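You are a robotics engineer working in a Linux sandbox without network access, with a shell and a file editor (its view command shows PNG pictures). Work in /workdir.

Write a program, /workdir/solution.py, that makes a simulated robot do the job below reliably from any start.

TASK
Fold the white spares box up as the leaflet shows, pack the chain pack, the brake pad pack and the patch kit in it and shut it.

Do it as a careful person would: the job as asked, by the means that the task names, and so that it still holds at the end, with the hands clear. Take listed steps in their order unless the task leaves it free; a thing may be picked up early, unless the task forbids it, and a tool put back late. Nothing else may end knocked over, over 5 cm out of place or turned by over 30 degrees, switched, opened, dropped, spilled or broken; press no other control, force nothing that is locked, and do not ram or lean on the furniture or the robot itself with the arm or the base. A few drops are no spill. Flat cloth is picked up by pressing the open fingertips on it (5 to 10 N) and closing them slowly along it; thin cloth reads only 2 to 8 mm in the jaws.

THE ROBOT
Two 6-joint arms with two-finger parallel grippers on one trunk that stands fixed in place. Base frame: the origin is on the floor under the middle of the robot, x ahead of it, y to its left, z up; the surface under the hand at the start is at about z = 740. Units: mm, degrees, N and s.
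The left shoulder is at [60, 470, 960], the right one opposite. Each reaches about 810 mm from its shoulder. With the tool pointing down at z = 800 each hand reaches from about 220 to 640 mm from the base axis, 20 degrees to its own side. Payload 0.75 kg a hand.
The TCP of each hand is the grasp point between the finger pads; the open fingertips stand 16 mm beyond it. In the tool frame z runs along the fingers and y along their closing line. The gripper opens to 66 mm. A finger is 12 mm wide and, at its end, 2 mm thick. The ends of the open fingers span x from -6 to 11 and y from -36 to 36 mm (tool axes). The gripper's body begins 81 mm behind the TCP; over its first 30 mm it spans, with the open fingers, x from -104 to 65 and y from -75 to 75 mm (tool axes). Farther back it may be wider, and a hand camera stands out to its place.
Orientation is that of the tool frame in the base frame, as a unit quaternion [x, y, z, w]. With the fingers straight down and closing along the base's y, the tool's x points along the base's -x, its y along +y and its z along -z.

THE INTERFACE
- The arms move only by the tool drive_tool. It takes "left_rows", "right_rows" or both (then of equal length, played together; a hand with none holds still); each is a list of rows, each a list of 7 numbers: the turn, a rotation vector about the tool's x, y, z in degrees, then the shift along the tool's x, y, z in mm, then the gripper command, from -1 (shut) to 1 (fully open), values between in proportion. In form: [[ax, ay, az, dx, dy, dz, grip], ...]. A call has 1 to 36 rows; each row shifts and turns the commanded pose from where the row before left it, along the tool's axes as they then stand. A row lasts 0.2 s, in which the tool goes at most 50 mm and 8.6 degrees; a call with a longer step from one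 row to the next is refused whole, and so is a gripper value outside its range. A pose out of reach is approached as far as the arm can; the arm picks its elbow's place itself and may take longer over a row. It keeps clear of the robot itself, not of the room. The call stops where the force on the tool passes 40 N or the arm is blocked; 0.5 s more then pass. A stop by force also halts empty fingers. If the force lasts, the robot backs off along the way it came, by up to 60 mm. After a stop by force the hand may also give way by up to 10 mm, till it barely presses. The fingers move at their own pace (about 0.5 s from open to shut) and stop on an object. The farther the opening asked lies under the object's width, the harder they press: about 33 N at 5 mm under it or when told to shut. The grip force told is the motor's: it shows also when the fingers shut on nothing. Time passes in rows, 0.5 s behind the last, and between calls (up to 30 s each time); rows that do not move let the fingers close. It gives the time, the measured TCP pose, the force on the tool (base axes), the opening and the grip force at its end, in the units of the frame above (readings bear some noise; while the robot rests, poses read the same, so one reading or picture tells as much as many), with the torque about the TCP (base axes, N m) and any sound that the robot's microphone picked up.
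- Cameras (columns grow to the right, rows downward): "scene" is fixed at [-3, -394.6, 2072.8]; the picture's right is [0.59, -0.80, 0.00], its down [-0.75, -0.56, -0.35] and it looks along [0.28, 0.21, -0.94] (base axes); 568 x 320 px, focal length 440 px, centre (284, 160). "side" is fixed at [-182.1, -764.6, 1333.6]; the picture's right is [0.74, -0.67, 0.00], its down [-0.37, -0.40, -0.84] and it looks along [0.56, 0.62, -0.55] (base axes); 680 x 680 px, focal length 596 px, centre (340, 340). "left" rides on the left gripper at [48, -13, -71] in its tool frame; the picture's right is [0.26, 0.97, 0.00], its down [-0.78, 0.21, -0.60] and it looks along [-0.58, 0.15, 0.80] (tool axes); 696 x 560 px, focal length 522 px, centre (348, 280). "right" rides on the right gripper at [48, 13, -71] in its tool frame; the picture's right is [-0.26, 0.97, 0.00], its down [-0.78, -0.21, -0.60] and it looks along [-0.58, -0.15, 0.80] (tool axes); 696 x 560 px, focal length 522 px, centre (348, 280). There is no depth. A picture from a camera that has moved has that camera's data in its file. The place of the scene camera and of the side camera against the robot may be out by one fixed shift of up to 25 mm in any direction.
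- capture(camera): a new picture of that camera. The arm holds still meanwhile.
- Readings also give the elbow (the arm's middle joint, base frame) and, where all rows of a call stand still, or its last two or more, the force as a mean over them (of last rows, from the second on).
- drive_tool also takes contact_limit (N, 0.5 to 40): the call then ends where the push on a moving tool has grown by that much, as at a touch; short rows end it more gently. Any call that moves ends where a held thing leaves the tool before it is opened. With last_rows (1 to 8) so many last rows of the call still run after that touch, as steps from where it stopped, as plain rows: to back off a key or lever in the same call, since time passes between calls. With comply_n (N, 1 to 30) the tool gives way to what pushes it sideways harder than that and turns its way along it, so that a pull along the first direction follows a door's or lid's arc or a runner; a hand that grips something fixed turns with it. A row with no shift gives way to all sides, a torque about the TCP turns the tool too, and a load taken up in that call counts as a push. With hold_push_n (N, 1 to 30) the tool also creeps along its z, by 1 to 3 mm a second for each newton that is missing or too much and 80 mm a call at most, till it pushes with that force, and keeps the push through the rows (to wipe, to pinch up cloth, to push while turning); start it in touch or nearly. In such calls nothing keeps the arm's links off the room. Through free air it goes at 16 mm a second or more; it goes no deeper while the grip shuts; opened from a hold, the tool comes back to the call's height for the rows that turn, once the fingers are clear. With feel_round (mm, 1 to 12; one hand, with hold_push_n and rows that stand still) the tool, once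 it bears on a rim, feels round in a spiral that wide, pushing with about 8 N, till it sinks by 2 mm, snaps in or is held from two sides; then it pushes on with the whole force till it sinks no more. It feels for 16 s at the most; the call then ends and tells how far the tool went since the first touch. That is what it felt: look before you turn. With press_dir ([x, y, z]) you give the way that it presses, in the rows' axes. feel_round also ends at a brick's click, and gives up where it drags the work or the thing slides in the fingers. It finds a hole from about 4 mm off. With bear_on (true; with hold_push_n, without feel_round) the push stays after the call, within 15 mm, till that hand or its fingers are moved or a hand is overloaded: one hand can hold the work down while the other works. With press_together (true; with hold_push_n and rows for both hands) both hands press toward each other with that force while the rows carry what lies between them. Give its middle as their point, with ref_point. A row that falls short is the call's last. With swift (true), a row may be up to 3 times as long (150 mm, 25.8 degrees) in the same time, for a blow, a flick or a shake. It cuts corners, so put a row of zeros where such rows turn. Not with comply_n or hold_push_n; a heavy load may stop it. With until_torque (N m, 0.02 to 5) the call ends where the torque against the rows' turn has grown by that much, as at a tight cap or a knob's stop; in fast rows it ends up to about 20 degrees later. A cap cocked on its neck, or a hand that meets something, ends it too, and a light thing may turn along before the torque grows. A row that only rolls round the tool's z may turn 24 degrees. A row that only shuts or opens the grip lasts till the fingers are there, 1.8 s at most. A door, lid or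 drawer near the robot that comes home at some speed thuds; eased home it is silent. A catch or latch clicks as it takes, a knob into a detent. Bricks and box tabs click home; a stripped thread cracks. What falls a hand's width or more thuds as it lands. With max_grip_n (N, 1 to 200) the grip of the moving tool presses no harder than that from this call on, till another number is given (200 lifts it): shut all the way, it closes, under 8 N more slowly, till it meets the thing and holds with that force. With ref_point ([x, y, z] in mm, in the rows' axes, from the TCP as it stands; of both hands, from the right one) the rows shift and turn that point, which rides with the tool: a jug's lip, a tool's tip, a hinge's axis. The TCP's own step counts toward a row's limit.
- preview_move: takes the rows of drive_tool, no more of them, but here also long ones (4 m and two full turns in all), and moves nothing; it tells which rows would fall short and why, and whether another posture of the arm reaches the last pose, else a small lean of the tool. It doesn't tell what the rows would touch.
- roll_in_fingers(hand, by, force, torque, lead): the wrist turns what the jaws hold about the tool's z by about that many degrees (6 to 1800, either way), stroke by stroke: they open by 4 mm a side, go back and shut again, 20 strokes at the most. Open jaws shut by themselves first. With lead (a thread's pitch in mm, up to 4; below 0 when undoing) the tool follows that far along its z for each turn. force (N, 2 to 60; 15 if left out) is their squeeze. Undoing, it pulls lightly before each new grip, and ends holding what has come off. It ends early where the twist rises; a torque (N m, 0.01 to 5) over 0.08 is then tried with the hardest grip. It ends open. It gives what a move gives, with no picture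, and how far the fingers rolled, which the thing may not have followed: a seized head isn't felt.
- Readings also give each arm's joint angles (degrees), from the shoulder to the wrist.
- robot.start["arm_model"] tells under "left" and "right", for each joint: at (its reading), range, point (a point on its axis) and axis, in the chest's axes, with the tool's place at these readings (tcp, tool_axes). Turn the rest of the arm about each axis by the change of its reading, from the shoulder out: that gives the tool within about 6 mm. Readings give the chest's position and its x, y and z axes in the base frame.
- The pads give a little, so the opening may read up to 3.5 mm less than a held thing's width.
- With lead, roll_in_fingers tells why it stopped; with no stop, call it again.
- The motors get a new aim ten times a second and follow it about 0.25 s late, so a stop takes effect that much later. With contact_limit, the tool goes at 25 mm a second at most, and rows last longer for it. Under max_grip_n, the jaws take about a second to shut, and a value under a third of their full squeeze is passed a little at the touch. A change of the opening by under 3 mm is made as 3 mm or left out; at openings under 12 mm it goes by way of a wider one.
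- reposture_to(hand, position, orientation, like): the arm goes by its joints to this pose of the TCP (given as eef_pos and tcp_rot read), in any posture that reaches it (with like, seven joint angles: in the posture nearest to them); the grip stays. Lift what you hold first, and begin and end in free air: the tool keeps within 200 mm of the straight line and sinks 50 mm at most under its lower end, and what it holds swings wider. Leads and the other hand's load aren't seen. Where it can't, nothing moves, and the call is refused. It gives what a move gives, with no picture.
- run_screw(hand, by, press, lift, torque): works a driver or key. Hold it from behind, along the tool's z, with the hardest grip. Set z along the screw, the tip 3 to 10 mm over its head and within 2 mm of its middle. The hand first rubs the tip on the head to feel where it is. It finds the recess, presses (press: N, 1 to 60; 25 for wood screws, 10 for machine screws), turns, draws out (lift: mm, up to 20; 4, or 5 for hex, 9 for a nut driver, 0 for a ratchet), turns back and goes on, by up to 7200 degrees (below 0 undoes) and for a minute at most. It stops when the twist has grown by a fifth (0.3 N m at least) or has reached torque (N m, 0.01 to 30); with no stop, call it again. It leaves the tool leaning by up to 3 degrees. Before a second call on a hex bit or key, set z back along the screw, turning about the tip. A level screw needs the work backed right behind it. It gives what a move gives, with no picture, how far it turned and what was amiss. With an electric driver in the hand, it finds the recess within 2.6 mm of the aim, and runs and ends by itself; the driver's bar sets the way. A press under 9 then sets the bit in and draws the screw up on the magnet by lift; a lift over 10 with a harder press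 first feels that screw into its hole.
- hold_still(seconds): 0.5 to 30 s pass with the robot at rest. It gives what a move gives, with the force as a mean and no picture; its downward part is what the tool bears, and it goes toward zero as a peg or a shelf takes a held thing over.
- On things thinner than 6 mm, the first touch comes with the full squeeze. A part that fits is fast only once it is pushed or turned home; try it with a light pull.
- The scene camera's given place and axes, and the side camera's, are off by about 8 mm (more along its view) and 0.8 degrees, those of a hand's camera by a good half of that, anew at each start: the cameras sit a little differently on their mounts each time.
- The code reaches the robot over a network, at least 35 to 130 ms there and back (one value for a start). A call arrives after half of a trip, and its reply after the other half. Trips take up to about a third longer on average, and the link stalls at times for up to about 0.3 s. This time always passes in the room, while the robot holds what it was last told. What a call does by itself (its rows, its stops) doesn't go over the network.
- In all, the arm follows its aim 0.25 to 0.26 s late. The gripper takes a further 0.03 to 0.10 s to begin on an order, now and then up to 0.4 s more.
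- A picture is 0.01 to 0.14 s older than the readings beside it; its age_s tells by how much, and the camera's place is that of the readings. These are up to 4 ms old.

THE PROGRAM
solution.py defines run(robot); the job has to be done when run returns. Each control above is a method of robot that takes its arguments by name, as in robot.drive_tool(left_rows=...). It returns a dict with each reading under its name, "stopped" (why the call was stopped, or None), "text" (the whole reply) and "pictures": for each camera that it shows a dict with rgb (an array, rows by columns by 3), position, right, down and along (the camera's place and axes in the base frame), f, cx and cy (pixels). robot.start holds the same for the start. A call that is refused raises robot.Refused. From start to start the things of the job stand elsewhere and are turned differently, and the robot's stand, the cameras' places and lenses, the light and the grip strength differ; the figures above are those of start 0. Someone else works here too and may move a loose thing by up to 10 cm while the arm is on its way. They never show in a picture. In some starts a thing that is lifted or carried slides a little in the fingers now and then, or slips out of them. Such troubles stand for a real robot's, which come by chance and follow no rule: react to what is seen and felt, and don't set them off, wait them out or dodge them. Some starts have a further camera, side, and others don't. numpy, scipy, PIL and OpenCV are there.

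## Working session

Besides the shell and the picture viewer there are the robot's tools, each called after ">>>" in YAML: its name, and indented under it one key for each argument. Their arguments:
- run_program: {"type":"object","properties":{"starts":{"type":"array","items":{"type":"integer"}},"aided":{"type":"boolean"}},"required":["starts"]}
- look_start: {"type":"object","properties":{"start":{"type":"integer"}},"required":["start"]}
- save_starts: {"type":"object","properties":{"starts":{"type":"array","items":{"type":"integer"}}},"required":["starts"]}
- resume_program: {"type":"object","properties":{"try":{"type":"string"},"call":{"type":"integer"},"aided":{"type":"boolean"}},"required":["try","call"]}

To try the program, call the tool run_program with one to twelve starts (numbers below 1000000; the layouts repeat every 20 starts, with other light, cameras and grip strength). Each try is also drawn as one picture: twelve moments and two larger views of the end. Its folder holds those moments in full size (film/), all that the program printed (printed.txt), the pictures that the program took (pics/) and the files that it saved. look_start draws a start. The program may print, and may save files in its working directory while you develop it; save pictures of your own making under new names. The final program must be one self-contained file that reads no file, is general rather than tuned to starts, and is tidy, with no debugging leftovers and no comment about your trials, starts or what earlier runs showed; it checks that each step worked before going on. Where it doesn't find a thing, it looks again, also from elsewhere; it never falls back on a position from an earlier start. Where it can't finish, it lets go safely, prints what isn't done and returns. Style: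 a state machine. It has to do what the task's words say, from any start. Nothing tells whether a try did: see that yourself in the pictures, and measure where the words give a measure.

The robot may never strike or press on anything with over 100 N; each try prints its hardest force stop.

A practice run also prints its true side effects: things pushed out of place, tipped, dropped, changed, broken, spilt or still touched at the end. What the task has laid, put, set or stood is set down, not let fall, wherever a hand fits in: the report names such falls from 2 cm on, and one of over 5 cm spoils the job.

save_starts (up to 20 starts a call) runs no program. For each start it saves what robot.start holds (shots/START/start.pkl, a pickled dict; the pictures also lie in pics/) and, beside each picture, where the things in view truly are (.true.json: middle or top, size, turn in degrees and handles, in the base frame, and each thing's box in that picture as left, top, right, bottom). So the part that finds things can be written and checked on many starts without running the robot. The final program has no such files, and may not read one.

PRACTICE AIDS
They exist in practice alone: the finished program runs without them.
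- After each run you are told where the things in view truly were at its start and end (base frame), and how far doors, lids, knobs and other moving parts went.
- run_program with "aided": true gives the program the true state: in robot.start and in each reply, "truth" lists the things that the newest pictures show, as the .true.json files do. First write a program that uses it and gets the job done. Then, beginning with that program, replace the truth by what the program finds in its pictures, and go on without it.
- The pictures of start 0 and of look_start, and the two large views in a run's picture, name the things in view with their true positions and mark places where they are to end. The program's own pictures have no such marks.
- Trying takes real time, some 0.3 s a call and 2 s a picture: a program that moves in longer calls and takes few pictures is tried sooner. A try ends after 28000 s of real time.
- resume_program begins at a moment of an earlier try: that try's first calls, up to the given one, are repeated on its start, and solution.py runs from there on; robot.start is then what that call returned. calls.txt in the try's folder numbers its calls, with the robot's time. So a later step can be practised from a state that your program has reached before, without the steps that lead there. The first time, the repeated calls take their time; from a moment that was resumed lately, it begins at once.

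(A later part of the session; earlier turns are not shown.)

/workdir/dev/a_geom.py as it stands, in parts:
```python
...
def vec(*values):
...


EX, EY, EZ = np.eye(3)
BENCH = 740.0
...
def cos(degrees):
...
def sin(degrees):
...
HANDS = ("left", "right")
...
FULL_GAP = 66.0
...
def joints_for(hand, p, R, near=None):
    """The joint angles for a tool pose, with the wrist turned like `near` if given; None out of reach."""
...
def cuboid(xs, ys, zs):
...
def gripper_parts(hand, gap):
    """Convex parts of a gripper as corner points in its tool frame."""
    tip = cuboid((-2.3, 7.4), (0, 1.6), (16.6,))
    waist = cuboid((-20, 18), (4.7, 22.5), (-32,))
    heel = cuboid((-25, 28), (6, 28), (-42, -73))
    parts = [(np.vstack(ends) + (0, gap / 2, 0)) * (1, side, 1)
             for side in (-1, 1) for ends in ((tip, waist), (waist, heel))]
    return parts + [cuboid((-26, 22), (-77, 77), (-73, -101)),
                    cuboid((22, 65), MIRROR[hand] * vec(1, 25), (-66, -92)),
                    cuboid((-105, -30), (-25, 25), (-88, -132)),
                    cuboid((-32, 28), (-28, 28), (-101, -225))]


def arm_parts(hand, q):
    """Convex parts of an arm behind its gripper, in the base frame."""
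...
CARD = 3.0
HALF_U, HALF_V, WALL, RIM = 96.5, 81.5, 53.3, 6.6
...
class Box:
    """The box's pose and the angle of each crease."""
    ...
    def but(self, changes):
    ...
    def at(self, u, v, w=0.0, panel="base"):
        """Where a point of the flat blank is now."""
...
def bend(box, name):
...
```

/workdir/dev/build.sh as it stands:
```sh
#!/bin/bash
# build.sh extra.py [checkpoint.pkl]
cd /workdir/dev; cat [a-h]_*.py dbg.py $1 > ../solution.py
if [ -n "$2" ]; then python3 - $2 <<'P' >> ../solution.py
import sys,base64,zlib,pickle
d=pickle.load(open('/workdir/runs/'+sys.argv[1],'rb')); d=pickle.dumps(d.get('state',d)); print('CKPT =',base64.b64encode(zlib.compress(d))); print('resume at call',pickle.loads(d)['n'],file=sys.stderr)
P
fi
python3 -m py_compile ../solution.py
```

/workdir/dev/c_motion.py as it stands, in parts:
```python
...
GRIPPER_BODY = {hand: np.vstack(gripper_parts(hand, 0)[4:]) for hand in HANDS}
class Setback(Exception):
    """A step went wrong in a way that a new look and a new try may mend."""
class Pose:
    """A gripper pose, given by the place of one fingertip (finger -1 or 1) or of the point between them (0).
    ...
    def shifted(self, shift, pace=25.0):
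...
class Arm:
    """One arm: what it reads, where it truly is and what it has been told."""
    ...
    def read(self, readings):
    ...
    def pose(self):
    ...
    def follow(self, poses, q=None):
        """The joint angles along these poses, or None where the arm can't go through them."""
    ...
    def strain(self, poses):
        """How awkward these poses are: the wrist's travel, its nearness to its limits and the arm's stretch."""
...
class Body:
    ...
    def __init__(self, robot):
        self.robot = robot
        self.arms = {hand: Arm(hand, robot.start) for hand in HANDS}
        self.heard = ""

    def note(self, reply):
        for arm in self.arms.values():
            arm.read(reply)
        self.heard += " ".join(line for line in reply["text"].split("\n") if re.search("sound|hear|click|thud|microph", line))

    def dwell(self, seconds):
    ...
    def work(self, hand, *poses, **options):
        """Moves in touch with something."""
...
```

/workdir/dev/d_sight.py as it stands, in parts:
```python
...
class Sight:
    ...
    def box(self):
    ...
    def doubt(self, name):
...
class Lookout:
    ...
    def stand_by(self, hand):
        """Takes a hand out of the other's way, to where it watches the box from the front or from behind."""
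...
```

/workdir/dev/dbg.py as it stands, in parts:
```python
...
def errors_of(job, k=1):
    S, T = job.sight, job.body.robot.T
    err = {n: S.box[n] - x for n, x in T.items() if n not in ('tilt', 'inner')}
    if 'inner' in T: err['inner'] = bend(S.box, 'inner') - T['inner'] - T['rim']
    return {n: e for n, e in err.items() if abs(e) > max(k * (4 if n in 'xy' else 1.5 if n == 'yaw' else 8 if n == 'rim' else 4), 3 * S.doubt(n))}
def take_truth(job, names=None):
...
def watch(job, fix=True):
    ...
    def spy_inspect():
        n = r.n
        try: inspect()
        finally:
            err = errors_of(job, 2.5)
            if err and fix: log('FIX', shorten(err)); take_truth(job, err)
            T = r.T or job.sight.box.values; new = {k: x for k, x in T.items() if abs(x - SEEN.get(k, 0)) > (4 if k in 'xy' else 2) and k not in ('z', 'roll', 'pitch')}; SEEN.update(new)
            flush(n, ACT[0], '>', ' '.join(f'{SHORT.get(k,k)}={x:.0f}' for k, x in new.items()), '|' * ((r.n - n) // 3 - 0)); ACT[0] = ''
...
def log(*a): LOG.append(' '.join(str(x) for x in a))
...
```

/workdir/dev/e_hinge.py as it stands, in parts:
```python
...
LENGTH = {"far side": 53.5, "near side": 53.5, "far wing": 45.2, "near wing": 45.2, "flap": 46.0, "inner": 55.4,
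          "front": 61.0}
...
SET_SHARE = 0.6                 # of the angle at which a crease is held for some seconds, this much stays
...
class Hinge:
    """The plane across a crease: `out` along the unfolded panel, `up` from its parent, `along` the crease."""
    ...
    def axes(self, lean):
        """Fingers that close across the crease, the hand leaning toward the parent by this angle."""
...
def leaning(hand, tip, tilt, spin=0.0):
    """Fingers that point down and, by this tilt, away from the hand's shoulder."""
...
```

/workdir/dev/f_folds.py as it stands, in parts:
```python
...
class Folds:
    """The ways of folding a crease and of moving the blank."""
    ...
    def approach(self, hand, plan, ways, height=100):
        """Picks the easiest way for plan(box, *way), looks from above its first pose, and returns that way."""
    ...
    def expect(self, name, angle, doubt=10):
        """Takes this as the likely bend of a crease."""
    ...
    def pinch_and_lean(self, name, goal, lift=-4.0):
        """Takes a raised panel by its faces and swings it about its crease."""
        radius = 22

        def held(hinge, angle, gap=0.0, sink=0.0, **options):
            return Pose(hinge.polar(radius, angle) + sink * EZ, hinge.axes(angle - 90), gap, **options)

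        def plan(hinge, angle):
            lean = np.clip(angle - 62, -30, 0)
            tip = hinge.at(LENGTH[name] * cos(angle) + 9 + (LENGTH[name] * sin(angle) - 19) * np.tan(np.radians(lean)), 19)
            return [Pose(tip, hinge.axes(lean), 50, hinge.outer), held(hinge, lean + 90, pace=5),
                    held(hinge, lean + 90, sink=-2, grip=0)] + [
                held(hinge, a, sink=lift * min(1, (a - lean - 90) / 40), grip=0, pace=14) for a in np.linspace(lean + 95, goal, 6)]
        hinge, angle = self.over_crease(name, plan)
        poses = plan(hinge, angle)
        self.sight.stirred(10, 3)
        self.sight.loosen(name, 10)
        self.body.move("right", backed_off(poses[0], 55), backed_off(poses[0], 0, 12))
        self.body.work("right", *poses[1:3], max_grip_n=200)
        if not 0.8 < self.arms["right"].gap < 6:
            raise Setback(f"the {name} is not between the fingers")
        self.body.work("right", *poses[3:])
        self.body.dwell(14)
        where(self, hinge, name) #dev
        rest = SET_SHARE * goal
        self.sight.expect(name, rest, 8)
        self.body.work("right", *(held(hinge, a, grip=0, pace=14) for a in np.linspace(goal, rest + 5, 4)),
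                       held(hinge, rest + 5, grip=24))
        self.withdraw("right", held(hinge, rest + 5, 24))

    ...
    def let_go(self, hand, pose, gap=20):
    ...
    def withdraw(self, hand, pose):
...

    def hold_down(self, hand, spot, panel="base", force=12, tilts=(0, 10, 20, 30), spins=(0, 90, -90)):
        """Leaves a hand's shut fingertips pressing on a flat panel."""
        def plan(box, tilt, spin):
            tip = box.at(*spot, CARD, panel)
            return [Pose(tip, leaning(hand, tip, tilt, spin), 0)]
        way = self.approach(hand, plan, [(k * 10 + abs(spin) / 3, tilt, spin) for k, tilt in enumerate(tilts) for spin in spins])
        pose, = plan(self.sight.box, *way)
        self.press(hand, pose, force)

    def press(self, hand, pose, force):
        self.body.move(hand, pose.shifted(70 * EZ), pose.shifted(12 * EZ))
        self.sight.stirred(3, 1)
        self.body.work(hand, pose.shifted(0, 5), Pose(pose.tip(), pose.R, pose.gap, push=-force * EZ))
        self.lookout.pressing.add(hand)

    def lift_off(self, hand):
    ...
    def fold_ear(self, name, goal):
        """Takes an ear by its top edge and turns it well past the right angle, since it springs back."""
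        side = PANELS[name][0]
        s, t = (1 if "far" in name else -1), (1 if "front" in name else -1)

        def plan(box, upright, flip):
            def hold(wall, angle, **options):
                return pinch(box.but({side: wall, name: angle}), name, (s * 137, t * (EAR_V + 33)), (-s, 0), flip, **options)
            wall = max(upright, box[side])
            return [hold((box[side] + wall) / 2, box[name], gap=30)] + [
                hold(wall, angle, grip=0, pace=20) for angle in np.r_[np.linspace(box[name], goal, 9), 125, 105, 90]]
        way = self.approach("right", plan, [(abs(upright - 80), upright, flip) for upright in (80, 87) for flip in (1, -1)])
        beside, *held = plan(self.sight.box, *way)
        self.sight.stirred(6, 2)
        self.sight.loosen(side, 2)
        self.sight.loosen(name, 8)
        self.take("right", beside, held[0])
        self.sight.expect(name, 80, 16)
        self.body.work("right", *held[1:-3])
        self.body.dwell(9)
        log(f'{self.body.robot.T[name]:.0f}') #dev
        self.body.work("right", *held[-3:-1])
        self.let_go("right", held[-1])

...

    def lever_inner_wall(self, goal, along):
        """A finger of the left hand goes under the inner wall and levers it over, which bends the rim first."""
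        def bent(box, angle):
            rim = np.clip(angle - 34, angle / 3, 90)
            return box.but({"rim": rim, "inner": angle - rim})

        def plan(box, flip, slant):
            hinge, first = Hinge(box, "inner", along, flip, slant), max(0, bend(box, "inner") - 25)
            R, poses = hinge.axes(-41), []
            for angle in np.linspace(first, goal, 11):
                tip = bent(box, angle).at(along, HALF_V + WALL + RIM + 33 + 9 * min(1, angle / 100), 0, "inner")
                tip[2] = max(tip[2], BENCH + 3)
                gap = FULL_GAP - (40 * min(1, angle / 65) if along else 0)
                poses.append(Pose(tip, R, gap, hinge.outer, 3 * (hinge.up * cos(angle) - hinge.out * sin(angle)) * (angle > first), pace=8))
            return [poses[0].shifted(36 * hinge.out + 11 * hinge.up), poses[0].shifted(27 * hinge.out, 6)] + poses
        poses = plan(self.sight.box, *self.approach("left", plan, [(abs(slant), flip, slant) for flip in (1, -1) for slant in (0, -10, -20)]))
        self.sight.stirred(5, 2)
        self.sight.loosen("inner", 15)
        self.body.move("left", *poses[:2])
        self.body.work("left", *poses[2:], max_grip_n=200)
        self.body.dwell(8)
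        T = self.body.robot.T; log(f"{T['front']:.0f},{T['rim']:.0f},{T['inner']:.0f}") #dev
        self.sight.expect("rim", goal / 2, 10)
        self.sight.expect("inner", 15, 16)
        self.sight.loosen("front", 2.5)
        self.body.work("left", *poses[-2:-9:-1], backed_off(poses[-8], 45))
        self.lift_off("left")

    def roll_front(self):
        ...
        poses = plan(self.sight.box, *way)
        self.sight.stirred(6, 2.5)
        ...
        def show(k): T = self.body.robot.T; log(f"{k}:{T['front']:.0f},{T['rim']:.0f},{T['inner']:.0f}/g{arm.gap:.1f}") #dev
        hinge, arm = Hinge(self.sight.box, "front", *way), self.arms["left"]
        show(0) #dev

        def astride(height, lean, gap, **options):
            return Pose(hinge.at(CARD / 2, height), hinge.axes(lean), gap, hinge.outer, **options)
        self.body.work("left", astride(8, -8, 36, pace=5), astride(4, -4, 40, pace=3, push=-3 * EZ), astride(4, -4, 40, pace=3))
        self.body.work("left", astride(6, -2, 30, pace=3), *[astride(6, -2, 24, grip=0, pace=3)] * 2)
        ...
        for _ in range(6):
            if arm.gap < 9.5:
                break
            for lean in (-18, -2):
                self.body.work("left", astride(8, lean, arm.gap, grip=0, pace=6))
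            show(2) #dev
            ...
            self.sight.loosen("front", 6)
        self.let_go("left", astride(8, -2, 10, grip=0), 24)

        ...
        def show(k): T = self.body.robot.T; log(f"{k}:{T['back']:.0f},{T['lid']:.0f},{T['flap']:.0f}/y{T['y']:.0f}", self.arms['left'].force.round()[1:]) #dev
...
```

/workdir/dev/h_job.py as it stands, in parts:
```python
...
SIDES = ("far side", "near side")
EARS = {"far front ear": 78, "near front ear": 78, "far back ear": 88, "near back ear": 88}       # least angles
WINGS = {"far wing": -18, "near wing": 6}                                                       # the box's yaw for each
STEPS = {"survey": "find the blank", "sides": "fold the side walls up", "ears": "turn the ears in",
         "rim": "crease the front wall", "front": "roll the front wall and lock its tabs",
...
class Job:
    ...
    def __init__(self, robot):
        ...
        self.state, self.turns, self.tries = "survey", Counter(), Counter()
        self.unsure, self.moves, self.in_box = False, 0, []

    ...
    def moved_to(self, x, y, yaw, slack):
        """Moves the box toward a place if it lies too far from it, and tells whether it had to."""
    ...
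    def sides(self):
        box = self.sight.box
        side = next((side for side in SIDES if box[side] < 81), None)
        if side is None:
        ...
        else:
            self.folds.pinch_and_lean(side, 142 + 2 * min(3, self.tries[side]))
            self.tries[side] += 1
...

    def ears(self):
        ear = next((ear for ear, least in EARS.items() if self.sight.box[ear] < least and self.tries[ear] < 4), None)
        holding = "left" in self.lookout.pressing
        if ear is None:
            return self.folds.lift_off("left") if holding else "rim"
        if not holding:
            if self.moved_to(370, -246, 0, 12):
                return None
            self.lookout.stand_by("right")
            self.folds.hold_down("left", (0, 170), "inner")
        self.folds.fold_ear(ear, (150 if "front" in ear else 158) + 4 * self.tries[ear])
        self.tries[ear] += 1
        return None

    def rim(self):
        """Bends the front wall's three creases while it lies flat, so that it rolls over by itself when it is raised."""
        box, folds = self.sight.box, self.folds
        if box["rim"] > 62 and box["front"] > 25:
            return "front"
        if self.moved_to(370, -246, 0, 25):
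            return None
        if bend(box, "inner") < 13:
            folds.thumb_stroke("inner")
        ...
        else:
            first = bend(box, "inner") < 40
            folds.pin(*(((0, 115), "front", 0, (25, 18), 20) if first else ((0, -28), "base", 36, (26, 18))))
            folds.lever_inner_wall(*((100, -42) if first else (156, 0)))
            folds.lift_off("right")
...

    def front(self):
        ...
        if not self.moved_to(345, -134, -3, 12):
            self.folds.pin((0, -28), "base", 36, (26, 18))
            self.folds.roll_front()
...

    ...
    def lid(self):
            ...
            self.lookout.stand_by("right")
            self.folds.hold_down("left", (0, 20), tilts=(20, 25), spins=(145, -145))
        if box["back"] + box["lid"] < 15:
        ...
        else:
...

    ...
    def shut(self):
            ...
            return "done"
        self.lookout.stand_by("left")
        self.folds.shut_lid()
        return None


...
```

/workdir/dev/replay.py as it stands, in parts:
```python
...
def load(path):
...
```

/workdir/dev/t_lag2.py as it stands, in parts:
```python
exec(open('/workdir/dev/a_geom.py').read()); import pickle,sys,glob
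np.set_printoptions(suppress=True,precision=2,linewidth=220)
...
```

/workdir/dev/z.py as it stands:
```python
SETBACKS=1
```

```bash
cd /workdir/dev; cat > scan.py <<'E'
"""offline reach scans: cost(op,args,box)"""
import sys,glob,types
src=''.join(open(f).read() for f in sorted(glob.glob('/workdir/dev/[a-h]_*.py'))+['/workdir/dev/dbg.py']); exec(compile(src,'sol','exec'))
from scipy.optimize import nnls
class Got(Exception): pass
def arm(h):
    a=Arm.__new__(Arm); a.hand=h; return a
def plans(op,args,box,**kw):
    """the plan and ways of an op"""
    F=Folds.__new__(Folds); F.arms={h:arm(h) for h in HANDS}; F.sight=types.SimpleNamespace(box=box); F.body=types.SimpleNamespace(work=None); out=[]
    def ap(hand,plan,ways,height=100): out.extend([hand,plan,ways,height]); raise Got()
    F.approach=ap
    try: getattr(F,op)(*args,**kw)
    except Got: return out
def chosen(op,args,box,**kw):
    hand,plan,ways,height=plans(op,args,box,**kw); A=arm(hand); R=[]
    for toll,*way in ways:
        P=plan(box,*way); P=[P[0].shifted(height*EZ)]+P; R.append((toll+A.strain(P),way,P))
    return sorted(R,key=lambda r:r[0])
def cost(op,args,box,**kw):
    c,way,P=chosen(op,args,box,**kw)[0]
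    return '-' if c==np.inf else f'{c:.0f} '+','.join(map(str,way))
def table(ops,base,xs,ys,yaws=(0,)):
    for x in xs:
        for y in ys:
            for yaw in yaws:
                print(x,y,yaw,' | '.join(cost(op,a,Box(**{**base,'x':x,'y':y,'yaw':yaw})).ljust(14) for op,*a in ops))
def why(op,args,box):
    hand,plan,ways,height=plans(op,args,box); A=arm(hand)
    for toll,*way in ways:
        P=plan(box,*way); P=[P[0].shifted(height*EZ)]+P; c=A.strain(P)
        if c<np.inf: q=A.follow(P); print(way,round(c),'q',q.min(0).round(),q.max(0).round()); continue
        k=next(k for k in range(1,len(P)+1) if A.follow(P[:k]) is None)-1
        q=joints_for(hand,P[k].tcp,P[k].R); q0=A.follow(P[:k]) if k else None
        print(way,'fails at',k,'of',len(P),None if q is None else q.round(),'prev',None if q0 is None else q0[-1].round(),(GRIPPER_BODY[hand]@P[k].R.T+P[k].tcp)[:,2].min().round())
def hull_gap(A,B):
    D=(A[:,None]-B[None]).reshape(-1,3); w=nnls(np.vstack([D.T,np.full(len(D),1e3)]),vec(0,0,0,1e3))[0]; return np.linalg.norm(D.T@w/w.sum())
PART='f f F F rail cam d405 body foot upper fore'.split()
def solids(h,pose): return [p@pose.R.T+pose.tcp for p in gripper_parts(h,pose.gap)]+arm_parts(h,joints_for(h,pose.tcp,pose.R))
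def apart(left,right):
    d,i,j=min((hull_gap(a,b),i,j) for i,a in enumerate(solids('left',left)) for j,b in enumerate(solids('right',right)) if i not in(8,9) and j not in (8,9))
    return round(d),PART[i],PART[j]
E
cat > s1.py <<'E'
exec(open('scan.py').read())
b=Box(x=371,y=-246,yaw=0,**{'far side':82,'near side':82})
c,way,P=chosen('hold_down',('left',(0,170),'inner'),b)[0]; print(c,way); L=P[-1]
b2=b.but(dict(x=381,y=-249,yaw=4))
for ear,bb in (('far front ear',b),('near front ear',b2)):
    for c,way,P in chosen('fold_ear',(ear,150),bb)[:2]: print(ear,round(c),way,[apart(L,p) for p in P[:11:2]] if c<1e9 else '')
E
python3 s1.py
```

```text
23.961976754275586 [20, 0]
far front ear 82 [80, -1] [(31, 'd405', 'f'), (0, 'd405', 'rail'), (16, 'd405', 'f'), (0, 'd405', 'cam'), (0, 'd405', 'rail'), (8, 'd405', 'rail')]
far front ear 90 [87, -1] [(28, 'd405', 'f'), (0, 'd405', 'rail'), (7, 'd405', 'cam'), (0, 'd405', 'cam'), (0, 'd405', 'rail'), (2, 'd405', 'rail')]
near front ear 79 [80, -1] [(23, 'fore', 'd405'), (14, 'rail', 'f'), (0, 'body', 'd405'), (0, 'd405', 'd405'), (15, 'rail', 'rail'), (43, 'd405', 'rail')]
near front ear 87 [87, -1] [(17, 'fore', 'd405'), (7, 'rail', 'f'), (0, 'fore', 'd405'), (0, 'd405', 'd405'), (13, 'd405', 'rail'), (32, 'd405', 'rail')]
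```

```bash
cd /workdir/dev; cat > s1.py <<'E'
exec(open('scan.py').read())
b=Box(x=371,y=-246,yaw=0,**{'far side':82,'near side':82})
E={ear:chosen('fold_ear',(ear,154),b)[0][2] for ear in ('far front ear','near front ear')}
R=[]
for u in (-60,0,60):
  for tilt in (25,35,45):
    for spin in (0,90,-90,145,-145):
        tip=b.at(u,180,3); L=Pose(tip,leaning('left',tip,tilt,spin),0); c=arm('left').strain([L.shifted(100*EZ),L])
        if c<60: print(u,tilt,spin,round(c),[min(apart(L,p) for p in P[:11:2]) for P in E.values()])
E
python3 s1.py
```

```text
-60 25 0 4 [(46, 'd405', 'cam'), (0, 'd405', 'd405')]
-60 25 90 4 [(69, 'rail', 'cam'), (0, 'body', 'd405')]
-60 25 -90 4 [(65, 'rail', 'cam'), (0, 'body', 'd405')]
-60 25 145 4 [(87, 'cam', 'cam'), (0, 'body', 'd405')]
-60 25 -145 4 [(73, 'rail', 'cam'), (0, 'fore', 'd405')]
0 25 0 4 [(9, 'd405', 'cam'), (0, 'd405', 'd405')]
0 25 90 4 [(28, 'rail', 'cam'), (0, 'body', 'd405')]
0 25 -90 4 [(24, 'rail', 'cam'), (3, 'body', 'd405')]
0 25 145 4 [(49, 'cam', 'cam'), (7, 'fore', 'd405')]
0 25 -145 4 [(36, 'rail', 'cam'), (10, 'fore', 'd405')]
60 25 0 4 [(0, 'd405', 'cam'), (33, 'fore', 'd405')]
60 25 90 4 [(0, 'rail', 'cam'), (6, 'd405', 'd405')]
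60 25 -90 4 [(0, 'rail', 'cam'), (36, 'fore', 'd405')]
60 25 145 4 [(22, 'rail', 'cam'), (32, 'fore', 'd405')]
60 25 -145 4 [(6, 'cam', 'cam'), (33, 'body', 'd405')]
```

```bash
cd /workdir/dev; cat > s1.py <<'E'
exec(open('scan.py').read())
for x,y,yaw in ((371,-246,0),(381,-254,4),(361,-238,-4),(361,-254,4),(381,-238,-4)):
  b=Box(x=x,y=y,yaw=yaw,**{'far side':82,'near side':82}); out=[]
  for ear,spot in (('far front ear',(-30,175)),('near front ear',(65,175)),('far back ear',(65,175)),('near back ear',(65,175))):
    c0,w0,L=chosen('hold_down',('left',spot,'inner'),b,tilts=(25,30,20),spins=(145,-145))[0]
    c,w,P=chosen('fold_ear',(ear,158),b)[0]
    out.append(f"{c0:.0f}{w0} {c:.0f}{w} {min(apart(L[-1],p) for p in P[:11:2])[0] if c<1e9 else '-'}")
  print(x,y,yaw,' | '.join(out))
S={'far side':83,'near side':83}
for x,y,yaw in ((370,-246,0),(390,-262,4),(350,-230,-4),(350,-262,4),(390,-230,-4)):
  out=[]
  for pin,lev,st in ((((0,115),'front',0,(25,18),20),(100,-42),dict(rim=3,inner=12)),(((0,-28),'base',36,(26,18)),(156,0),dict(rim=45,inner=12))):
    b=Box(x=x,y=y,yaw=yaw,**S,**st); c0,w0,R=chosen('pin',pin,b)[0]; c,w,P=chosen('lever_inner_wall',lev,b)[0]
    out.append(f"{c0:.0f}{w0} {c:.0f}{w} {min(apart(p,R[-1]) for p in P[::2]) if c+c0<1e9 else '-'}")
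  print(x,y,yaw,' | '.join(out))
for x,y,yaw in ((345,-134,-3),(355,-144,2),(335,-124,-8),(335,-144,2),(355,-124,-8)):
    b=Box(x=x,y=y,yaw=yaw,**S,rim=74,inner=17,front=30); c0,w0,R=chosen('pin',((0,-28),'base',36,(26,18)),b)[0]; c,w,P=chosen('roll_front',(),b)[0]
    o=f"{c0:.0f}{w0} {c:.0f}{w} {min(apart(p,R[-1]) for p in P[::2]) if c+c0<1e9 else '-'}"
    b=Box(x=x,y=y+9,yaw=yaw,flap=65); c0,w0,L=chosen('hold_down',('left',(0,20)),b,tilts=(20,25),spins=(145,-145))[0]; c,w,P=chosen('lift_lid',(),b)[0]; c2,w2,P2=chosen('raise_lid',(),b.but(dict(back=22)))[0]
    print(x,y,yaw,o,'|',f"{c0:.0f}{w0} {c:.0f}{w} {c2:.0f}{w2} {min(apart(L[-1],p) for p in P[::2]+P2[::2]) if c+c0+c2<1e9 else '-'}",'|',cost('shut_lid',(),b.but(dict(back=37))))
E
python3 s1.py
```

```text
371 -246 0 52[25, 145] 87[80, -1] 63 | 52[25, -145] 86[80, -1] 32 | 52[25, -145] 87[80, 1] 133 | 52[25, -145] 85[80, 1] 140
381 -254 4 52[25, 145] 87[80, -1] 61 | 52[25, 145] 85[80, -1] 33 | 52[25, 145] 87[80, 1] 135 | 52[25, 145] 83[80, 1] 121
361 -238 -4 52[25, 145] 87[80, -1] 66 | 52[25, -145] 86[80, -1] 27 | 52[25, -145] 87[80, 1] 132 | 52[25, -145] 88[80, 1] 139
361 -254 4 52[25, 145] 87[80, -1] 61 | 52[25, 145] 86[80, -1] 34 | 52[25, 145] 87[80, 1] 136 | 52[25, 145] 84[80, 1] 122
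381 -238 -4 52[25, 145] 95[80, -1] 66 | 55[25, 145] 86[80, -1] 22 | 55[25, 145] 87[80, 1] 127 | 55[25, 145] 86[80, 1] 112
370 -246 0 14[25] 33[1, 0] (11, 'f', 'f') | 17[26] 57[1, -10] (64, 'f', 'cam')
390 -262 4 13[25] 34[1, 0] (11, 'f', 'f') | 14[26] 80[-1, -10] (64, 'F', 'cam')
350 -230 -4 15[25] 31[1, 0] (11, 'f', 'f') | 22[26] 31[1, 0] (64, 'f', 'cam')
350 -262 4 16[25] 41[1, 0] (11, 'f', 'f') | 18[26] 58[1, 0] (64, 'f', 'cam')
390 -230 -4 12[25] 26[1, 0] (11, 'f', 'f') | 17[26] 49[1, -10] (64, 'f', 'cam')
345 -134 -3 20[26] 101[-20, 1, -10] (9, 'rail', 'cam') | 52[20, 145] 92[1, 0] 51[-1, 0] (66, 'fore', 'F') | 50 54,0
355 -144 2 17[26] 125[-20, 1, -20] (22, 'rail', 'cam') | 62[25, 145] 82[1, 0] 42[-1, 0] (86, 'fore', 'F') | 44 54,0
335 -124 -8 24[26] 84[-20, 1, 0] (5, 'rail', 'cam') | 52[20, 145] 105[1, 0] 58[-1, -15] (65, 'fore', 'F') | 58 54,0
335 -144 2 19[26] 124[-20, 1, -10] (9, 'rail', 'cam') | 52[20, 145] 85[1, 0] 45[-1, 0] (68, 'fore', 'F') | 47 54,0
355 -124 -8 21[26] 89[-20, 1, -10] (9, 'rail', 'cam') | 52[20, 145] 100[1, 0] 56[-1, -15] (65, 'fore', 'F') | 54 54,0
```

```bash
cd /workdir/dev; python3 - <<'E'
s=open('h_job.py').read()
s=s.replace('''EARS = {"far front ear": 78, "near front ear": 78, "far back ear": 88, "near back ear": 88}       # least angles
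WINGS = {"far wing": -18, "near wing": 6}                                                       # the box's yaw for each
''','''EARS = {"far front ear": (78, 150, -30), "near front ear": (78, 150, 65),        # least angle, angle to turn it to,
        "far back ear": (88, 158, 65), "near back ear": (88, 158, 65)}           # and where the left hand is out of the way
WINGS = {"far wing": -18, "near wing": 6}                                        # the box's yaw for folding each
''')
i=s.index('    def ears(self)'); j=s.index('    def rim(self)')
s=s[:i]+'''    def ears(self):
        ear = next((ear for ear in EARS if self.sight.box[ear] < EARS[ear][0] and self.tries[ear] < 4), None)
        if "left" in self.lookout.pressing and (ear is None or EARS[ear][2] != self.held_at):
            self.folds.lift_off("left")
        if ear is None:
            return "rim"
        _, goal, self.held_at = EARS[ear]
        if "left" not in self.lookout.pressing:
            if self.moved_to(370, -246, 0, 15):
                return None
            self.lookout.stand_by("right")
            self.folds.hold_down("left", (self.held_at, 175), "inner")
        self.folds.fold_ear(ear, goal + 4 * self.tries[ear])
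        self.tries[ear] += 1
        return None

'''+s[j:]
s=s.replace("self.unsure, self.moves, self.in_box = False, 0, []","self.unsure, self.moves, self.held_at, self.in_box = False, 0, None, []")
s=s.replace('''else ((0, -28), "base", 36, (26, 18))))''','''else ((0, -10), "base", 36, (26, 18))))''')
s=s.replace('''self.folds.pin((0, -28), "base", 36, (26, 18))''','''self.folds.pin((0, -30), "base", 30, (27, 20))''')
s=s.replace('''self.folds.hold_down("left", (0, 20), tilts=(20, 25), spins=(145, -145))''','''self.folds.hold_down((0, 20), "base")''')
s=s.replace('''self.folds.hold_down("left", (self.held_at, 175), "inner")''','''self.folds.hold_down((self.held_at, 175), "inner")''')
s=s.replace('''        if self.moved_to(370, -246, 0, 25):
            return None
        if bend''','''        self.lookout.stand_by("left")
        if self.moved_to(370, -246, 0, 25):
            return None
        if bend''')
s=s.replace('''            if self.moved_to(370, -246, 0, 15):
                return None''','''            self.lookout.stand_by("left")
            if self.moved_to(370, -246, 0, 15):
                return None''')
open('h_job.py','w').write(s)
s=open('f_folds.py').read()
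i=s.index('    def hold_down'); j=s.index('    def press(')
s=s[:i]+'''    def hold_down(self, spot, panel):
        """Leaves the left hand's shut fingertips pressing on a flat panel, its larger camera turned away from the work."""
        def plan(box, tilt, spin):
            tip = box.at(*spot, CARD, panel)
            return [Pose(tip, leaning("left", tip, tilt, spin), 0)]
        ways = [(2 * abs(tilt - 24), tilt, spin) for tilt in (20, 25, 30) for spin in (145, -145)]
        pose, = plan(self.sight.box, *self.approach("left", plan, ways))
        self.press("left", pose, 12)

'''+s[j:]
open('f_folds.py','w').write(s)
E
echo "SETBACKS=3" > z.py; ./build.sh z.py 064_start2/ck_ears.pkl
```

```text
resume at call 163
```

>>> resume_program:
  try: "064_start2"
  call: 163
  aided: true

```text
start 2: the program ran to its end; ended at 907 s after 218 calls; force stops 1, the hardest at 40 N; side effects: none; picture: runs/066_start2/film.png
truly, at the start (base frame, mm): white spares box middle [361.0, -222.0, 741.0], turned -175.0 degrees; chain pack middle [466.0, 124.0, 759.0], turned -79.0 degrees; white spares box inside top [361.0, -224.0, 743.0], turned -175.0 degrees; brake pad pack middle [380.0, 109.0, 758.0], turned -82.0 degrees; patch kit middle [296.0, 95.0, 758.0], turned -86.0 degrees; white spares box front wall middle [353.0, -114.0, 741.0], turned to -0.0 degrees (shut 90.0, open 0.0); white spares box wall top middle [350.0, -85.0, 741.0], turned to -0.0 degrees (shut 90.0, open 0.0); spares board middle [380.0, 109.0, 744.0], turned -80.0 degrees; white spares box right front ear middle [230.0, -125.0, 741.0], turned to -0.0 degrees (shut 90.0, open 0.0); white spares box inner wall middle [348.0, -55.0, 741.0], turned to -0.0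 degrees (shut 90.0, open 0.0); white spares box right side middle [238.0, -232.0, 741.0], turned to 0.0 degrees (shut 90.0, open 0.0); white spares box left front ear middle [475.0, -105.0, 741.0], turned to -0.0 degrees (shut 90.0, open 0.0); white spares box left side middle [484.0, -213.0, 741.0], turned to 0.0 degrees (shut 90.0, open 0.0); white spares box back wall middle [370.0, -330.0, 741.0], turned to -0.0 degrees (shut 90.0, open 0.0); white spares box right back ear middle [247.0, -339.0, 741.0], turned to 0.0 degrees (shut 90.0, open 0.0); white spares box left back ear middle [492.0, -320.0, 741.0], turned to 0.0 degrees (shut 90.0, open 0.0)
truly, at the end (base frame, mm): white spares box middle [331.0, -131.0, 742.0], turned 176.0 degrees; chain pack middle [466.0, 124.0, 759.0], turned -79.0 degrees; white spares box inside top [331.0, -133.0, 743.0], turned 176.0 degrees; brake pad pack middle [380.0, 109.0, 758.0], turned -82.0 degrees; patch kit middle [296.0, 95.0, 758.0], turned -86.0 degrees; white spares box right back ear middle [255.0, -207.0, 771.0], turned to 86.3 degrees (shut 90.0, open 0.0); white spares box left back ear middle [396.0, -220.0, 771.0], turned to 78.0 degrees (shut 90.0, open 0.0); white spares box back wall middle [324.0, -239.0, 742.0], turned to -0.0 degrees (shut 90.0, open 0.0); white spares box left side middle [430.0, -138.0, 768.0], turned to 84.3 degrees (shut 90.0, open 0.0); white spares box right side middle [232.0, -125.0, 768.0], turned to 82.8 degrees (shut 90.0, open 0.0); white spares box inner wall middle [337.0, -41.0, 801.0], turned to 56.2 degrees (shut 90.0, open 0.0); white spares box left front ear middle [406.0, -57.0, 771.0], turned to 87.6 degrees (shut 90.0, open 0.0); white spares box right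 front ear middle [266.0, -47.0, 771.0], turned to 87.1 degrees (shut 90.0, open 0.0); white spares box front wall middle [338.0, -33.0, 762.0], turned to 51.1 degrees (shut 90.0, open 0.0); white spares box wall top middle [339.0, -17.0, 786.0], turned to 45.6 degrees (shut 90.0, open 0.0); white spares box lid middle [317.0, -342.0, 741.0], turned to 0.0 degrees (shut 90.0, open 0.0)
truly, parts that move: white spares box front wall turns from 90 (shut) to 0 (open) degrees: -0 at the start, -1.6 to 90.4 on the way, 51.1 at the end; white spares box wall top turns from 90 (shut) to 0 (open) degrees: -0 at the start, -0.1 to 98.3 on the way, 45.6 at the end; white spares box right front ear turns from 90 (shut) to 0 (open) degrees: -0 at the start, -1 to 150.1 on the way, 87.1 at the end; white spares box inner wall turns from 90 (shut) to 0 (open) degrees: -0 at the start, -0 to 121.6 on the way, 56.2 at the end; white spares box right side turns from 90 (shut) to 0 (open) degrees: 0 at the start, 0 to 87.8 on the way, 82.8 at the end; white spares box left front ear turns from 90 (shut) to 0 (open) degrees: -0 at the start, -0.9 to 150 on the way, 87.6 at the end; white spares box left side turns from 90 (shut) to 0 (open) degrees: 0 at the start, 0 to 88.2 on the way, 84.3 at the end; white spares box back wall turns from 90 (shut) to 0 (open) degrees: -0 at the start, -0.7 to 2.8 on the way, -0 at the end
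169 carry  > x=366 y=-245 NS=83 FS=83 | <165r x+9 y+4 >
188 fold_ FFE  > FFE=89 | <181r x+9 > 150 FIX x+10
208 fold_ NFE  > NFE=89  150 <209r x+10 NFE-4 > FIX x+10
218 fold_ FBE  > FBE=92  <211r x+6 yaw+2 NFE-5 > 155 <219r NFE-5 >
228 fold_ NBE  > NS=81 NBE=93  158
== rim @230 t=561
239 thumb inner  > y=-252 inner=14  <234r x+9 NFE-5 > s3F16 -0,8,39/g50/N5/A-2/F19 <241lr x+9 >
248 thumb inner  > y=-262 inner=22  <243r x+8 NFE-4 > s2F20 -0,10,53/g49/N6/A-5/F18 <250lr x+8 >
262 lever  > rim=25 inner=32 | <256l x+9 y+6 > -0,46,59 <265lr x+8 >
277 lever  > rim=57 inner=36 || <271l x+9 y+5 > 2,98,64
290 thumb front  > y=-270 yaw=3 front=18  s6F24 (slip) 44,77,30/g52/N3/A-2/F2
299 thumb front  > y=-282 front=31  s10F26 68,63,36/g45/N11/A-6/F20
== front @301 t=741
307 carry  > x=337 y=-143 yaw=-4 |
325 roll_  > front=51 rim=52 NFE=87 inner=62 NS=84 || <316l x+8 > 0:90,53,91/g29.8 1:89,52,104/g28.2 2:90,63,117/g8.5 <328lr x+9 front+38 rim+37 NS+5 inner+65 > <332lr x+9 y+4 front+38 rim+39 NS+5 inner+71 > FIX front+38 rim+39 inner+71
Trying again to roll the front wall and lock its tabs: stopped in row 4 (left hand): the force on the tool passed its limit at 40 N (the readings are from after the stop); the commanded pose is now the measured one
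360 roll_  > x=326 y=-127 rim=46 inner=56 NBE=86 FBE=78 | <338l x+7 NS+6 FBE+5 > 0:90,43,99/g29.9 1:88,43,101/g34.9 2:89,52,98/g32.0 2:89,53,100/g30.3 2:89,49,106/g29.1 2:89,47,108/g28.7 2:89,46,109/g28.6 2:89,45,110/g28.2  <363lr x+9 NS+7 NBE+6 FBE+13 inner+5 > FIX FBE+13
370 carry  > x=331 y=-131  <366r x+9 NS+7 NBE+5 inner+5 >
Trying again to roll the front wall and lock its tabs: the box is not where it was
377  >   <374r NOFIT >
Trying again to roll the front wall and lock its tabs: the box is not where it was
x=331 y=-131 yaw=-4 front=51 rim=46 NFE=87 inner=56 NS=83 FFE=88 FS=84 NBE=86 FBE=78 <381r NOFIT >
```

```bash
cd /workdir/dev
python3 - <<'E'
s=open('f_folds.py').read()
i=s.index('    def lever_inner_wall'); j=s.index('            return [poses[0].shifted(36')
s=s[:i]+'''    def lever_inner_wall(self, goal, along):
        """A finger of the left hand goes under the inner wall and levers it over. Pushing near its foot bends the rim."""
        def plan(box, flip, slant):
            hinge, first = Hinge(box, "inner", along, flip, slant), max(0, bend(box, "inner") - 25)
            R, poses = hinge.axes(-41), []
            for angle in np.linspace(first, goal, 11):
                rim, arm = max(angle - 20 - box["inner"], angle / 3), np.interp(angle, (30, 75), (33, 20))
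                tip = box.but({"rim": rim, "inner": angle - rim}).at(along, HALF_V + WALL + RIM + arm, 0, "inner")
                tip[2] = max(tip[2], BENCH + 3)
                gap = FULL_GAP - (40 * min(1, angle / 65) if along else 0)
                push = 8 * min(1, (angle - first) / 50) * (hinge.up * cos(angle) - hinge.out * sin(angle))
                poses.append(Pose(tip, R, gap, hinge.outer, push, pace=8))
'''+s[j:]
s=s.replace('''        self.sight.expect("rim", goal / 2, 10)
        self.sight.expect("inner", 15, 16)
''','''        self.sight.expect("rim", SET_SHARE * (goal - 40), 10)
        self.sight.expect("inner", 20, 12)
''')
s=s.replace('''        if arm.gap < 9.5:
            for name''','''        if arm.gap < 9.5:
            self.body.work("left", *[astride(8, 2, arm.gap, grip=0, pace=6)] * 4, max_grip_n=7)
            show(3); log(self.body.heard) #dev
            for name''')
s=s.replace('''        self.let_go("left", astride(8, -2, 10, grip=0), 24)''','''        self.body.work("left", astride(8, -2, arm.gap, grip=0), *[astride(8, -2, 24, grip=24)] * 2, max_grip_n=200)
        self.withdraw("left", astride(8, -2, 24))''')
open('f_folds.py','w').write(s)
s=open('c_motion.py').read()
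s=s.replace('''        self.heard += " ".join(line for line in reply["text"].split("\\n") if re.search("sound|hear|click|thud|microph", line))''','''        self.clicks += sum(line.count("click") for line in reply["text"].split("\\n") if "heard" in line)''').replace('self.heard = ""','self.clicks = 0')
open('c_motion.py','w').write(s)
s=open('f_folds.py').read(); s=s.replace("log(self.body.heard)","log('clicks', self.body.clicks)"); open('f_folds.py','w').write(s)
s=open('dbg.py').read()
s=s.replace("max(k * (4 if n in 'xy' else 1.5 if n == 'yaw' else 8 if n == 'rim' else 4), 3 * S.doubt(n))","max(k * (11 if n in 'xy' else 2.2 if n == 'yaw' else 10 if n == 'rim' else 5), 3 * S.doubt(n))").replace("errors_of(job, 2.5)","errors_of(job, 1.8)")
open('dbg.py','w').write(s)
s=open('h_job.py').read()
s=s.replace('if bend(box, "inner") < 13:','if bend(box, "inner") < 9:').replace("else (156, 0)))",'else (142 + min(26, box["inner"]), 0)))').replace('first = bend(box, "inner") < 40','first = box["rim"] < 22')
open('h_job.py','w').write(s)
E
echo "SETBACKS=2; STOP='wings'" > z.py; ./build.sh z.py 066_start2/ck_rim.pkl
```

```text
resume at call 230
```

>>> resume_program:
  try: "066_start2"
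  call: 230
  aided: true

```text
start 2: the program ran to its end; ended at 1230 s after 264 calls; force stops 1, the hardest at 45 N; side effects: none; picture: runs/067_start2/film.png
truly, at the start (base frame, mm): white spares box middle [361.0, -222.0, 741.0], turned -175.0 degrees; chain pack middle [466.0, 124.0, 759.0], turned -79.0 degrees; white spares box inside top [361.0, -224.0, 743.0], turned -175.0 degrees; brake pad pack middle [380.0, 109.0, 758.0], turned -82.0 degrees; patch kit middle [296.0, 95.0, 758.0], turned -86.0 degrees; white spares box front wall middle [353.0, -114.0, 741.0], turned to -0.0 degrees (shut 90.0, open 0.0); white spares box wall top middle [350.0, -85.0, 741.0], turned to -0.0 degrees (shut 90.0, open 0.0); spares board middle [380.0, 109.0, 744.0], turned -80.0 degrees; white spares box right front ear middle [230.0, -125.0, 741.0], turned to -0.0 degrees (shut 90.0, open 0.0); white spares box inner wall middle [348.0, -55.0, 741.0], turned to -0.0 degrees (shut 90.0, open 0.0); white spares box right side middle [238.0, -232.0, 741.0], turned to 0.0 degrees (shut 90.0, open 0.0); white spares box left front ear middle [475.0, -105.0, 741.0], turned to -0.0 degrees (shut 90.0, open 0.0); white spares box left side middle [484.0, -213.0, 741.0], turned to 0.0 degrees (shut 90.0, open 0.0); white spares box back wall middle [370.0, -330.0, 741.0], turned to -0.0 degrees (shut 90.0, open 0.0); white spares box right back ear middle [247.0, -339.0, 741.0], turned to 0.0 degrees (shut 90.0, open 0.0); white spares box left back ear middle [492.0, -320.0, 741.0], turned to 0.0 degrees (shut 90.0, open 0.0)
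truly, at the end (base frame, mm): white spares box middle [345.0, -141.0, 742.0], turned 178.0 degrees; chain pack middle [466.0, 124.0, 759.0], turned -79.0 degrees; white spares box inside top [345.0, -143.0, 743.0], turned 178.0 degrees; brake pad pack middle [380.0, 109.0, 758.0], turned -82.0 degrees; patch kit middle [296.0, 95.0, 758.0], turned -86.0 degrees; white spares box right back ear middle [260.0, -214.0, 778.0], turned to 93.7 degrees (shut 90.0, open 0.0); white spares box left back ear middle [424.0, -222.0, 778.0], turned to 92.3 degrees (shut 90.0, open 0.0); white spares box back wall middle [340.0, -250.0, 742.0], turned to -0.0 degrees (shut 90.0, open 0.0); white spares box inner wall middle [348.0, -67.0, 802.0], turned to 31.6 degrees (shut 90.0, open 0.0); white spares box left side middle [453.0, -146.0, 765.0], turned to 63.5 degrees (shut 90.0, open 0.0); white spares box right side middle [237.0, -137.0, 765.0], turned to 63.4 degrees (shut 90.0, open 0.0); white spares box left front ear middle [432.0, -79.0, 777.0], turned to 114.5 degrees (shut 90.0, open 0.0); white spares box right front ear middle [263.0, -72.0, 777.0], turned to 114.5 degrees (shut 90.0, open 0.0); white spares box wall top middle [349.0, -39.0, 792.0], turned to 67.6 degrees (shut 90.0, open 0.0); white spares box front wall middle [349.0, -48.0, 766.0], turned to 64.4 degrees (shut 90.0, open 0.0); white spares box lid middle [336.0, -352.0, 741.0], turned to -0.0 degrees (shut 90.0, open 0.0)
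truly, parts that move: white spares box front wall turns from 90 (shut) to 0 (open) degrees: -0 at the start, -1.6 to 124.6 on the way, 64.4 at the end; white spares box wall top turns from 90 (shut) to 0 (open) degrees: -0 at the start, -0.1 to 142.2 on the way, 67.6 at the end; white spares box right front ear turns from 90 (shut) to 0 (open) degrees: -0 at the start, -1 to 171.6 on the way, 114.5 at the end; white spares box inner wall turns from 90 (shut) to 0 (open) degrees: -0 at the start, -0 to 71.3 on the way, 31.6 at the end; white spares box right side turns from 90 (shut) to 0 (open) degrees: 0 at the start, 0 to 86.8 on the way, 63.4 at the end; white spares box left front ear turns from 90 (shut) to 0 (open) degrees: -0 at the start, -0.9 to 171.6 on the way, 114.5 at the end; white spares box left side turns from 90 (shut) to 0 (open) degrees: 0 at the start, 0 to 86.7 on the way, 63.5 at the end; white spares box back wall turns from 90 (shut) to 0 (open) degrees: -0 at the start, -0.7 to 0.1 on the way, -0 at the end
239 thumb inner  > x=365 y=-250 NFE=89 inner=13 NS=81 FFE=89 FS=81 NBE=93 FBE=92  s3F15 -0,11,38/g52/N8/A-4/F18
253 lever  > rim=45 inner=17 | -0,80,33
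268 lever  > rim=84 || -0,142,29
281 thumb front  > y=-260 front=17  s7F26 (slip) 21,93,16/g50/N0/A-1/F0
290 thumb front  > y=-271 yaw=3 front=28 inner=14  s8F25 65,84,15/g46/N12/A-5/F17
== front @292 t=717
298 carry  > x=338 y=-148 yaw=-3 |
Trying again to roll the front wall and lock its tabs: stopped in row 6 (left hand): the force on the tool passed its limit at 45 N (the readings are from after the stop); the commanded pose is now the measured one
314 roll_  > x=342 front=49 rim=62 inner=34 NS=76 FS=75 | 0:91,34,71/g42.5  <317lr rim+17 >
331 roll_  > front=63 rim=71 NFE=104 inner=25 NS=66 FFE=104 FS=66 ||||| 0:94,35,55/g42.8 1:124,69,24/g0.0 3:115,69,24/g0.0 clicks 0 <343lrs front+23 rim+19 inner+88 > FIX front+21 rim+18 inner+89
360 roll_  > NFE=108 inner=28 FFE=108 ||||| 0:96,43,42/g39.8 1:124,68,25/g0.0 3:115,68,25/g0.0 clicks 0 <372lrs front+29 rim+20 inner+79 > FIX front+29 rim+20 inner+79
389 roll_  > rim=68 ||||| 0:97,44,41/g40.0 1:124,68,25/g0.0 3:116,68,25/g0.0 clicks 0 <401lrs front+22 rim+21 inner+77 > FIX front+22 rim+21 inner+76
418 roll_  > y=-143 NFE=110 FFE=110 |||||| 0:97,45,39/g39.3 1:123,68,25/g0.0 3:114,69,25/g0.0 clicks 0 <430lrs front+28 rim+22 inner+81 > FIX front+27 rim+22 inner+80
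450 roll_  > NS=64 FS=64 |||| 0:97,44,41/g39.8 1:124,68,26/g0.0 3:116,68,26/g0.0 clicks 0 <462lrs front+25 rim+22 NFE-9 FFE-9 inner+93 > FIX front+25 rim+22 NFE-9 inner+93
477 roll_  > NFE=114 inner=32 FFE=114 ||||| <469l FFE-8 > 0:97,44,40/g38.9 1:125,69,24/g0.0 3:115,69,24/g0.0 clicks 0 <489lrs front+21 rim+22 NFE-11 FFE-25 inner+80 > FIX front+21 rim+22 NFE-11 inner+87
Trying again to roll the front wall and lock its tabs: the box is not where it was
x=345 y=-141 yaw=-2 front=64 rim=68 NFE=114 inner=32 NS=63 FFE=114 FS=64 NBE=94 FBE=92 <494r NOFIT >
```

```bash
cd /workdir/dev; python3 - <<'E'
import pickle,glob
for r in ('064','066','067'):
    out=[];last=None
    for p in sorted(glob.glob(f'../runs/{r}*/look_*.pkl')):
        T=pickle.load(open(p,'rb'))['T']; n=int(p[-7:-4]); v=(T.get('far side'),T.get('near side'))
        if 100<n<(170 if r=='064' else 312) and (last is None or max(abs(a-b) for a,b in zip(v,last))>.25): out.append(f'{n}:{v[0]}/{v[1]}'); last=v
    print(r,*out)
E
```

```text
064 108:83.8/0.0 117:83.5/16.8 127:83.0/31.8 135:82.8/31.5 144:82.8/53.5 152:82.8/71.1 163:82.7/83.3
066 165:82.7/83.3 189:82.1/83.1 209:82.1/81.9 219:81.3/81.9 229:81.3/80.7 310:80.9/80.7
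067 234:81.3/80.7 301:80.5/80.7
```

```bash
cd /workdir/dev
python3 - <<'E'
s=open('f_folds.py').read()
s=s.replace("        radius = 22\n","        radius = 34\n").replace("(LENGTH[name] * sin(angle) - 19) * np.tan(np.radians(lean)), 19)","(LENGTH[name] * sin(angle) - 27) * np.tan(np.radians(lean)), 27)")
s=s.replace("[(abs(upright - 80), upright, flip) for upright in (80, 87) for flip in (1, -1)]","[(0, flip) for flip in (1, -1)]").replace("def plan(box, upright, flip):","def plan(box, flip):").replace("            wall = max(upright, box[side])\n","            wall = 88\n")
open('f_folds.py','w').write(s)
s=open('a_geom.py').read()
s=s.replace("cuboid((-26, 22), (-77, 77), (-73, -101))","cuboid((-26, 22), (-76, 76), (-80, -101))")
open('a_geom.py','w').write(s)
s=open('h_job.py').read()
s=s.replace("if box[side] < 81), None)","if box[side] < 85 and self.tries[side] < 3), None)").replace("142 + 2 * min(3, self.tries[side])","149 + self.tries[side]")
open('h_job.py','w').write(s)
s=open('f_folds.py').read()
s=s.replace('''        show(0) #dev
''','''        show(0) #dev
        if arm.gap > 37:
            self.body.work("left", *poses[-2:7:-1])
            raise Setback("the inner wall does not turn down")
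''')
s=s.replace('''        if arm.gap < 9.5:
            self.body.work("left", *[astride(8, 2''','''        if 5 < arm.gap < 9.5:
            self.body.work("left", *[astride(8, 2''')
open('f_folds.py','w').write(s)
E
cat > s1.py <<'E'
exec(open('scan.py').read())
table([('pinch_and_lean','far side',149),('pinch_and_lean','near side',149),('pinch_and_lean','far side',152)],{'far side':72,'near side':72},(375,405),(-222,),(-4,4))
E
python3 s1.py; echo "SETBACKS=2; STOP='wings'" > z.py; ./build.sh z.py
```

```text
375 -222 -4 -              | -              | -             
375 -222 4 -              | -              | -             
405 -222 -4 -              | -              | -             
405 -222 4 -              | -              | -             
```

```bash
cd /workdir/dev; cat > s1.py <<'E'
exec(open('scan.py').read())
b=Box(x=390,y=-222,**{'far side':72,'near side':72})
for g in (142,145,147,149):
  for n in ('far side','near side'):
    c,w,P=chosen('pinch_and_lean',(n,g),b)[0]; print(g,n,c,w,(GRIPPER_BODY['right']@P[-1].R.T+P[-1].tcp)[:,2].min()-740,P[-1].tip()[2]-740,joints_for('right',P[-1].tcp,P[-1].R))
E
python3 s1.py
```

```text
142 far side 100.68940674536607 [0, -1, 0] 18.016571403420016 18.432490161072337 [  47.5   35.8  121.5 -113.5   39.4   63.3]
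142 near side 41.671700474816376 [0, -1, 0] 18.016571403420016 18.432490161072337 [ 29.7  52.7  79.8  23.1  95.1 111.5]
145 far side 104.29122891922263 [0, -1, 0] 10.15352722148316 17.00159883593551 [  48.5   37.4  122.2 -116.6   43.4   67.6]
145 near side 43.02819910822418 [0, -1, 0] 10.15352722148316 17.00159883593551 [ 29.2  55.2  77.   23.9  98.3 111.5]
147 far side 106.62374774994133 [0, -1, 0] 4.890894809110364 16.017727190510982 [  49.2   38.5  122.5 -118.3   46.1   70. ]
147 near side 43.92652601897279 [0, -1, 0] 4.890894809110364 16.017727190510982 [ 29.   56.8  75.1  24.4 100.5 111.5]
149 far side inf [0, 1, 0] -0.38074227010747563 15.011294546941826 [  49.2   39.5  123.5 -120.7   49.  -107. ]
149 near side inf [0, 1, 0] -0.38074227010747563 15.011294546941826 [ 29.2  58.9  72.3  25.4 102.9 -67.9]
```

```bash
cd /workdir/dev; sed -i 's/        radius = 34/        radius = 36/' f_folds.py; sed -i 's/149 + self.tries\[side\]/147/; s/box\[side\] < 85 and self.tries\[side\] < 3/box[side] < 84.5 and self.tries[side] < 3/' h_job.py; cat > s1.py <<'E'
exec(open('scan.py').read())
table([('pinch_and_lean','far side',147),('pinch_and_lean','near side',147)],{'far side':72,'near side':72},(375,405),(-222,),(-4,4))
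table([('fold_ear',e,158) for e in EARS],{'far side':87,'near side':87},(360,380),(-246,),(-4,4))
E
python3 s1.py; echo "SETBACKS=2; STOP='wings'" > z.py; ./build.sh z.py
```

```text
375 -222 -4 101 0,-1,0     | 46 0,-1,0     
375 -222 4 112 0,-1,0     | 44 0,-1,0     
405 -222 -4 102 0,-1,0     | 44 0,-1,0     
405 -222 4 112 0,-1,0     | 43 0,-1,0     
360 -246 -4 87 -1          | 84 -1          | 88 1           | 82 1          
360 -246 4 87 -1          | 83 -1          | 88 1           | 80 1          
380 -246 -4 87 -1          | 83 -1          | 88 1           | 82 1          
380 -246 4 87 -1          | 83 -1          | 87 1           | 80 1          
```

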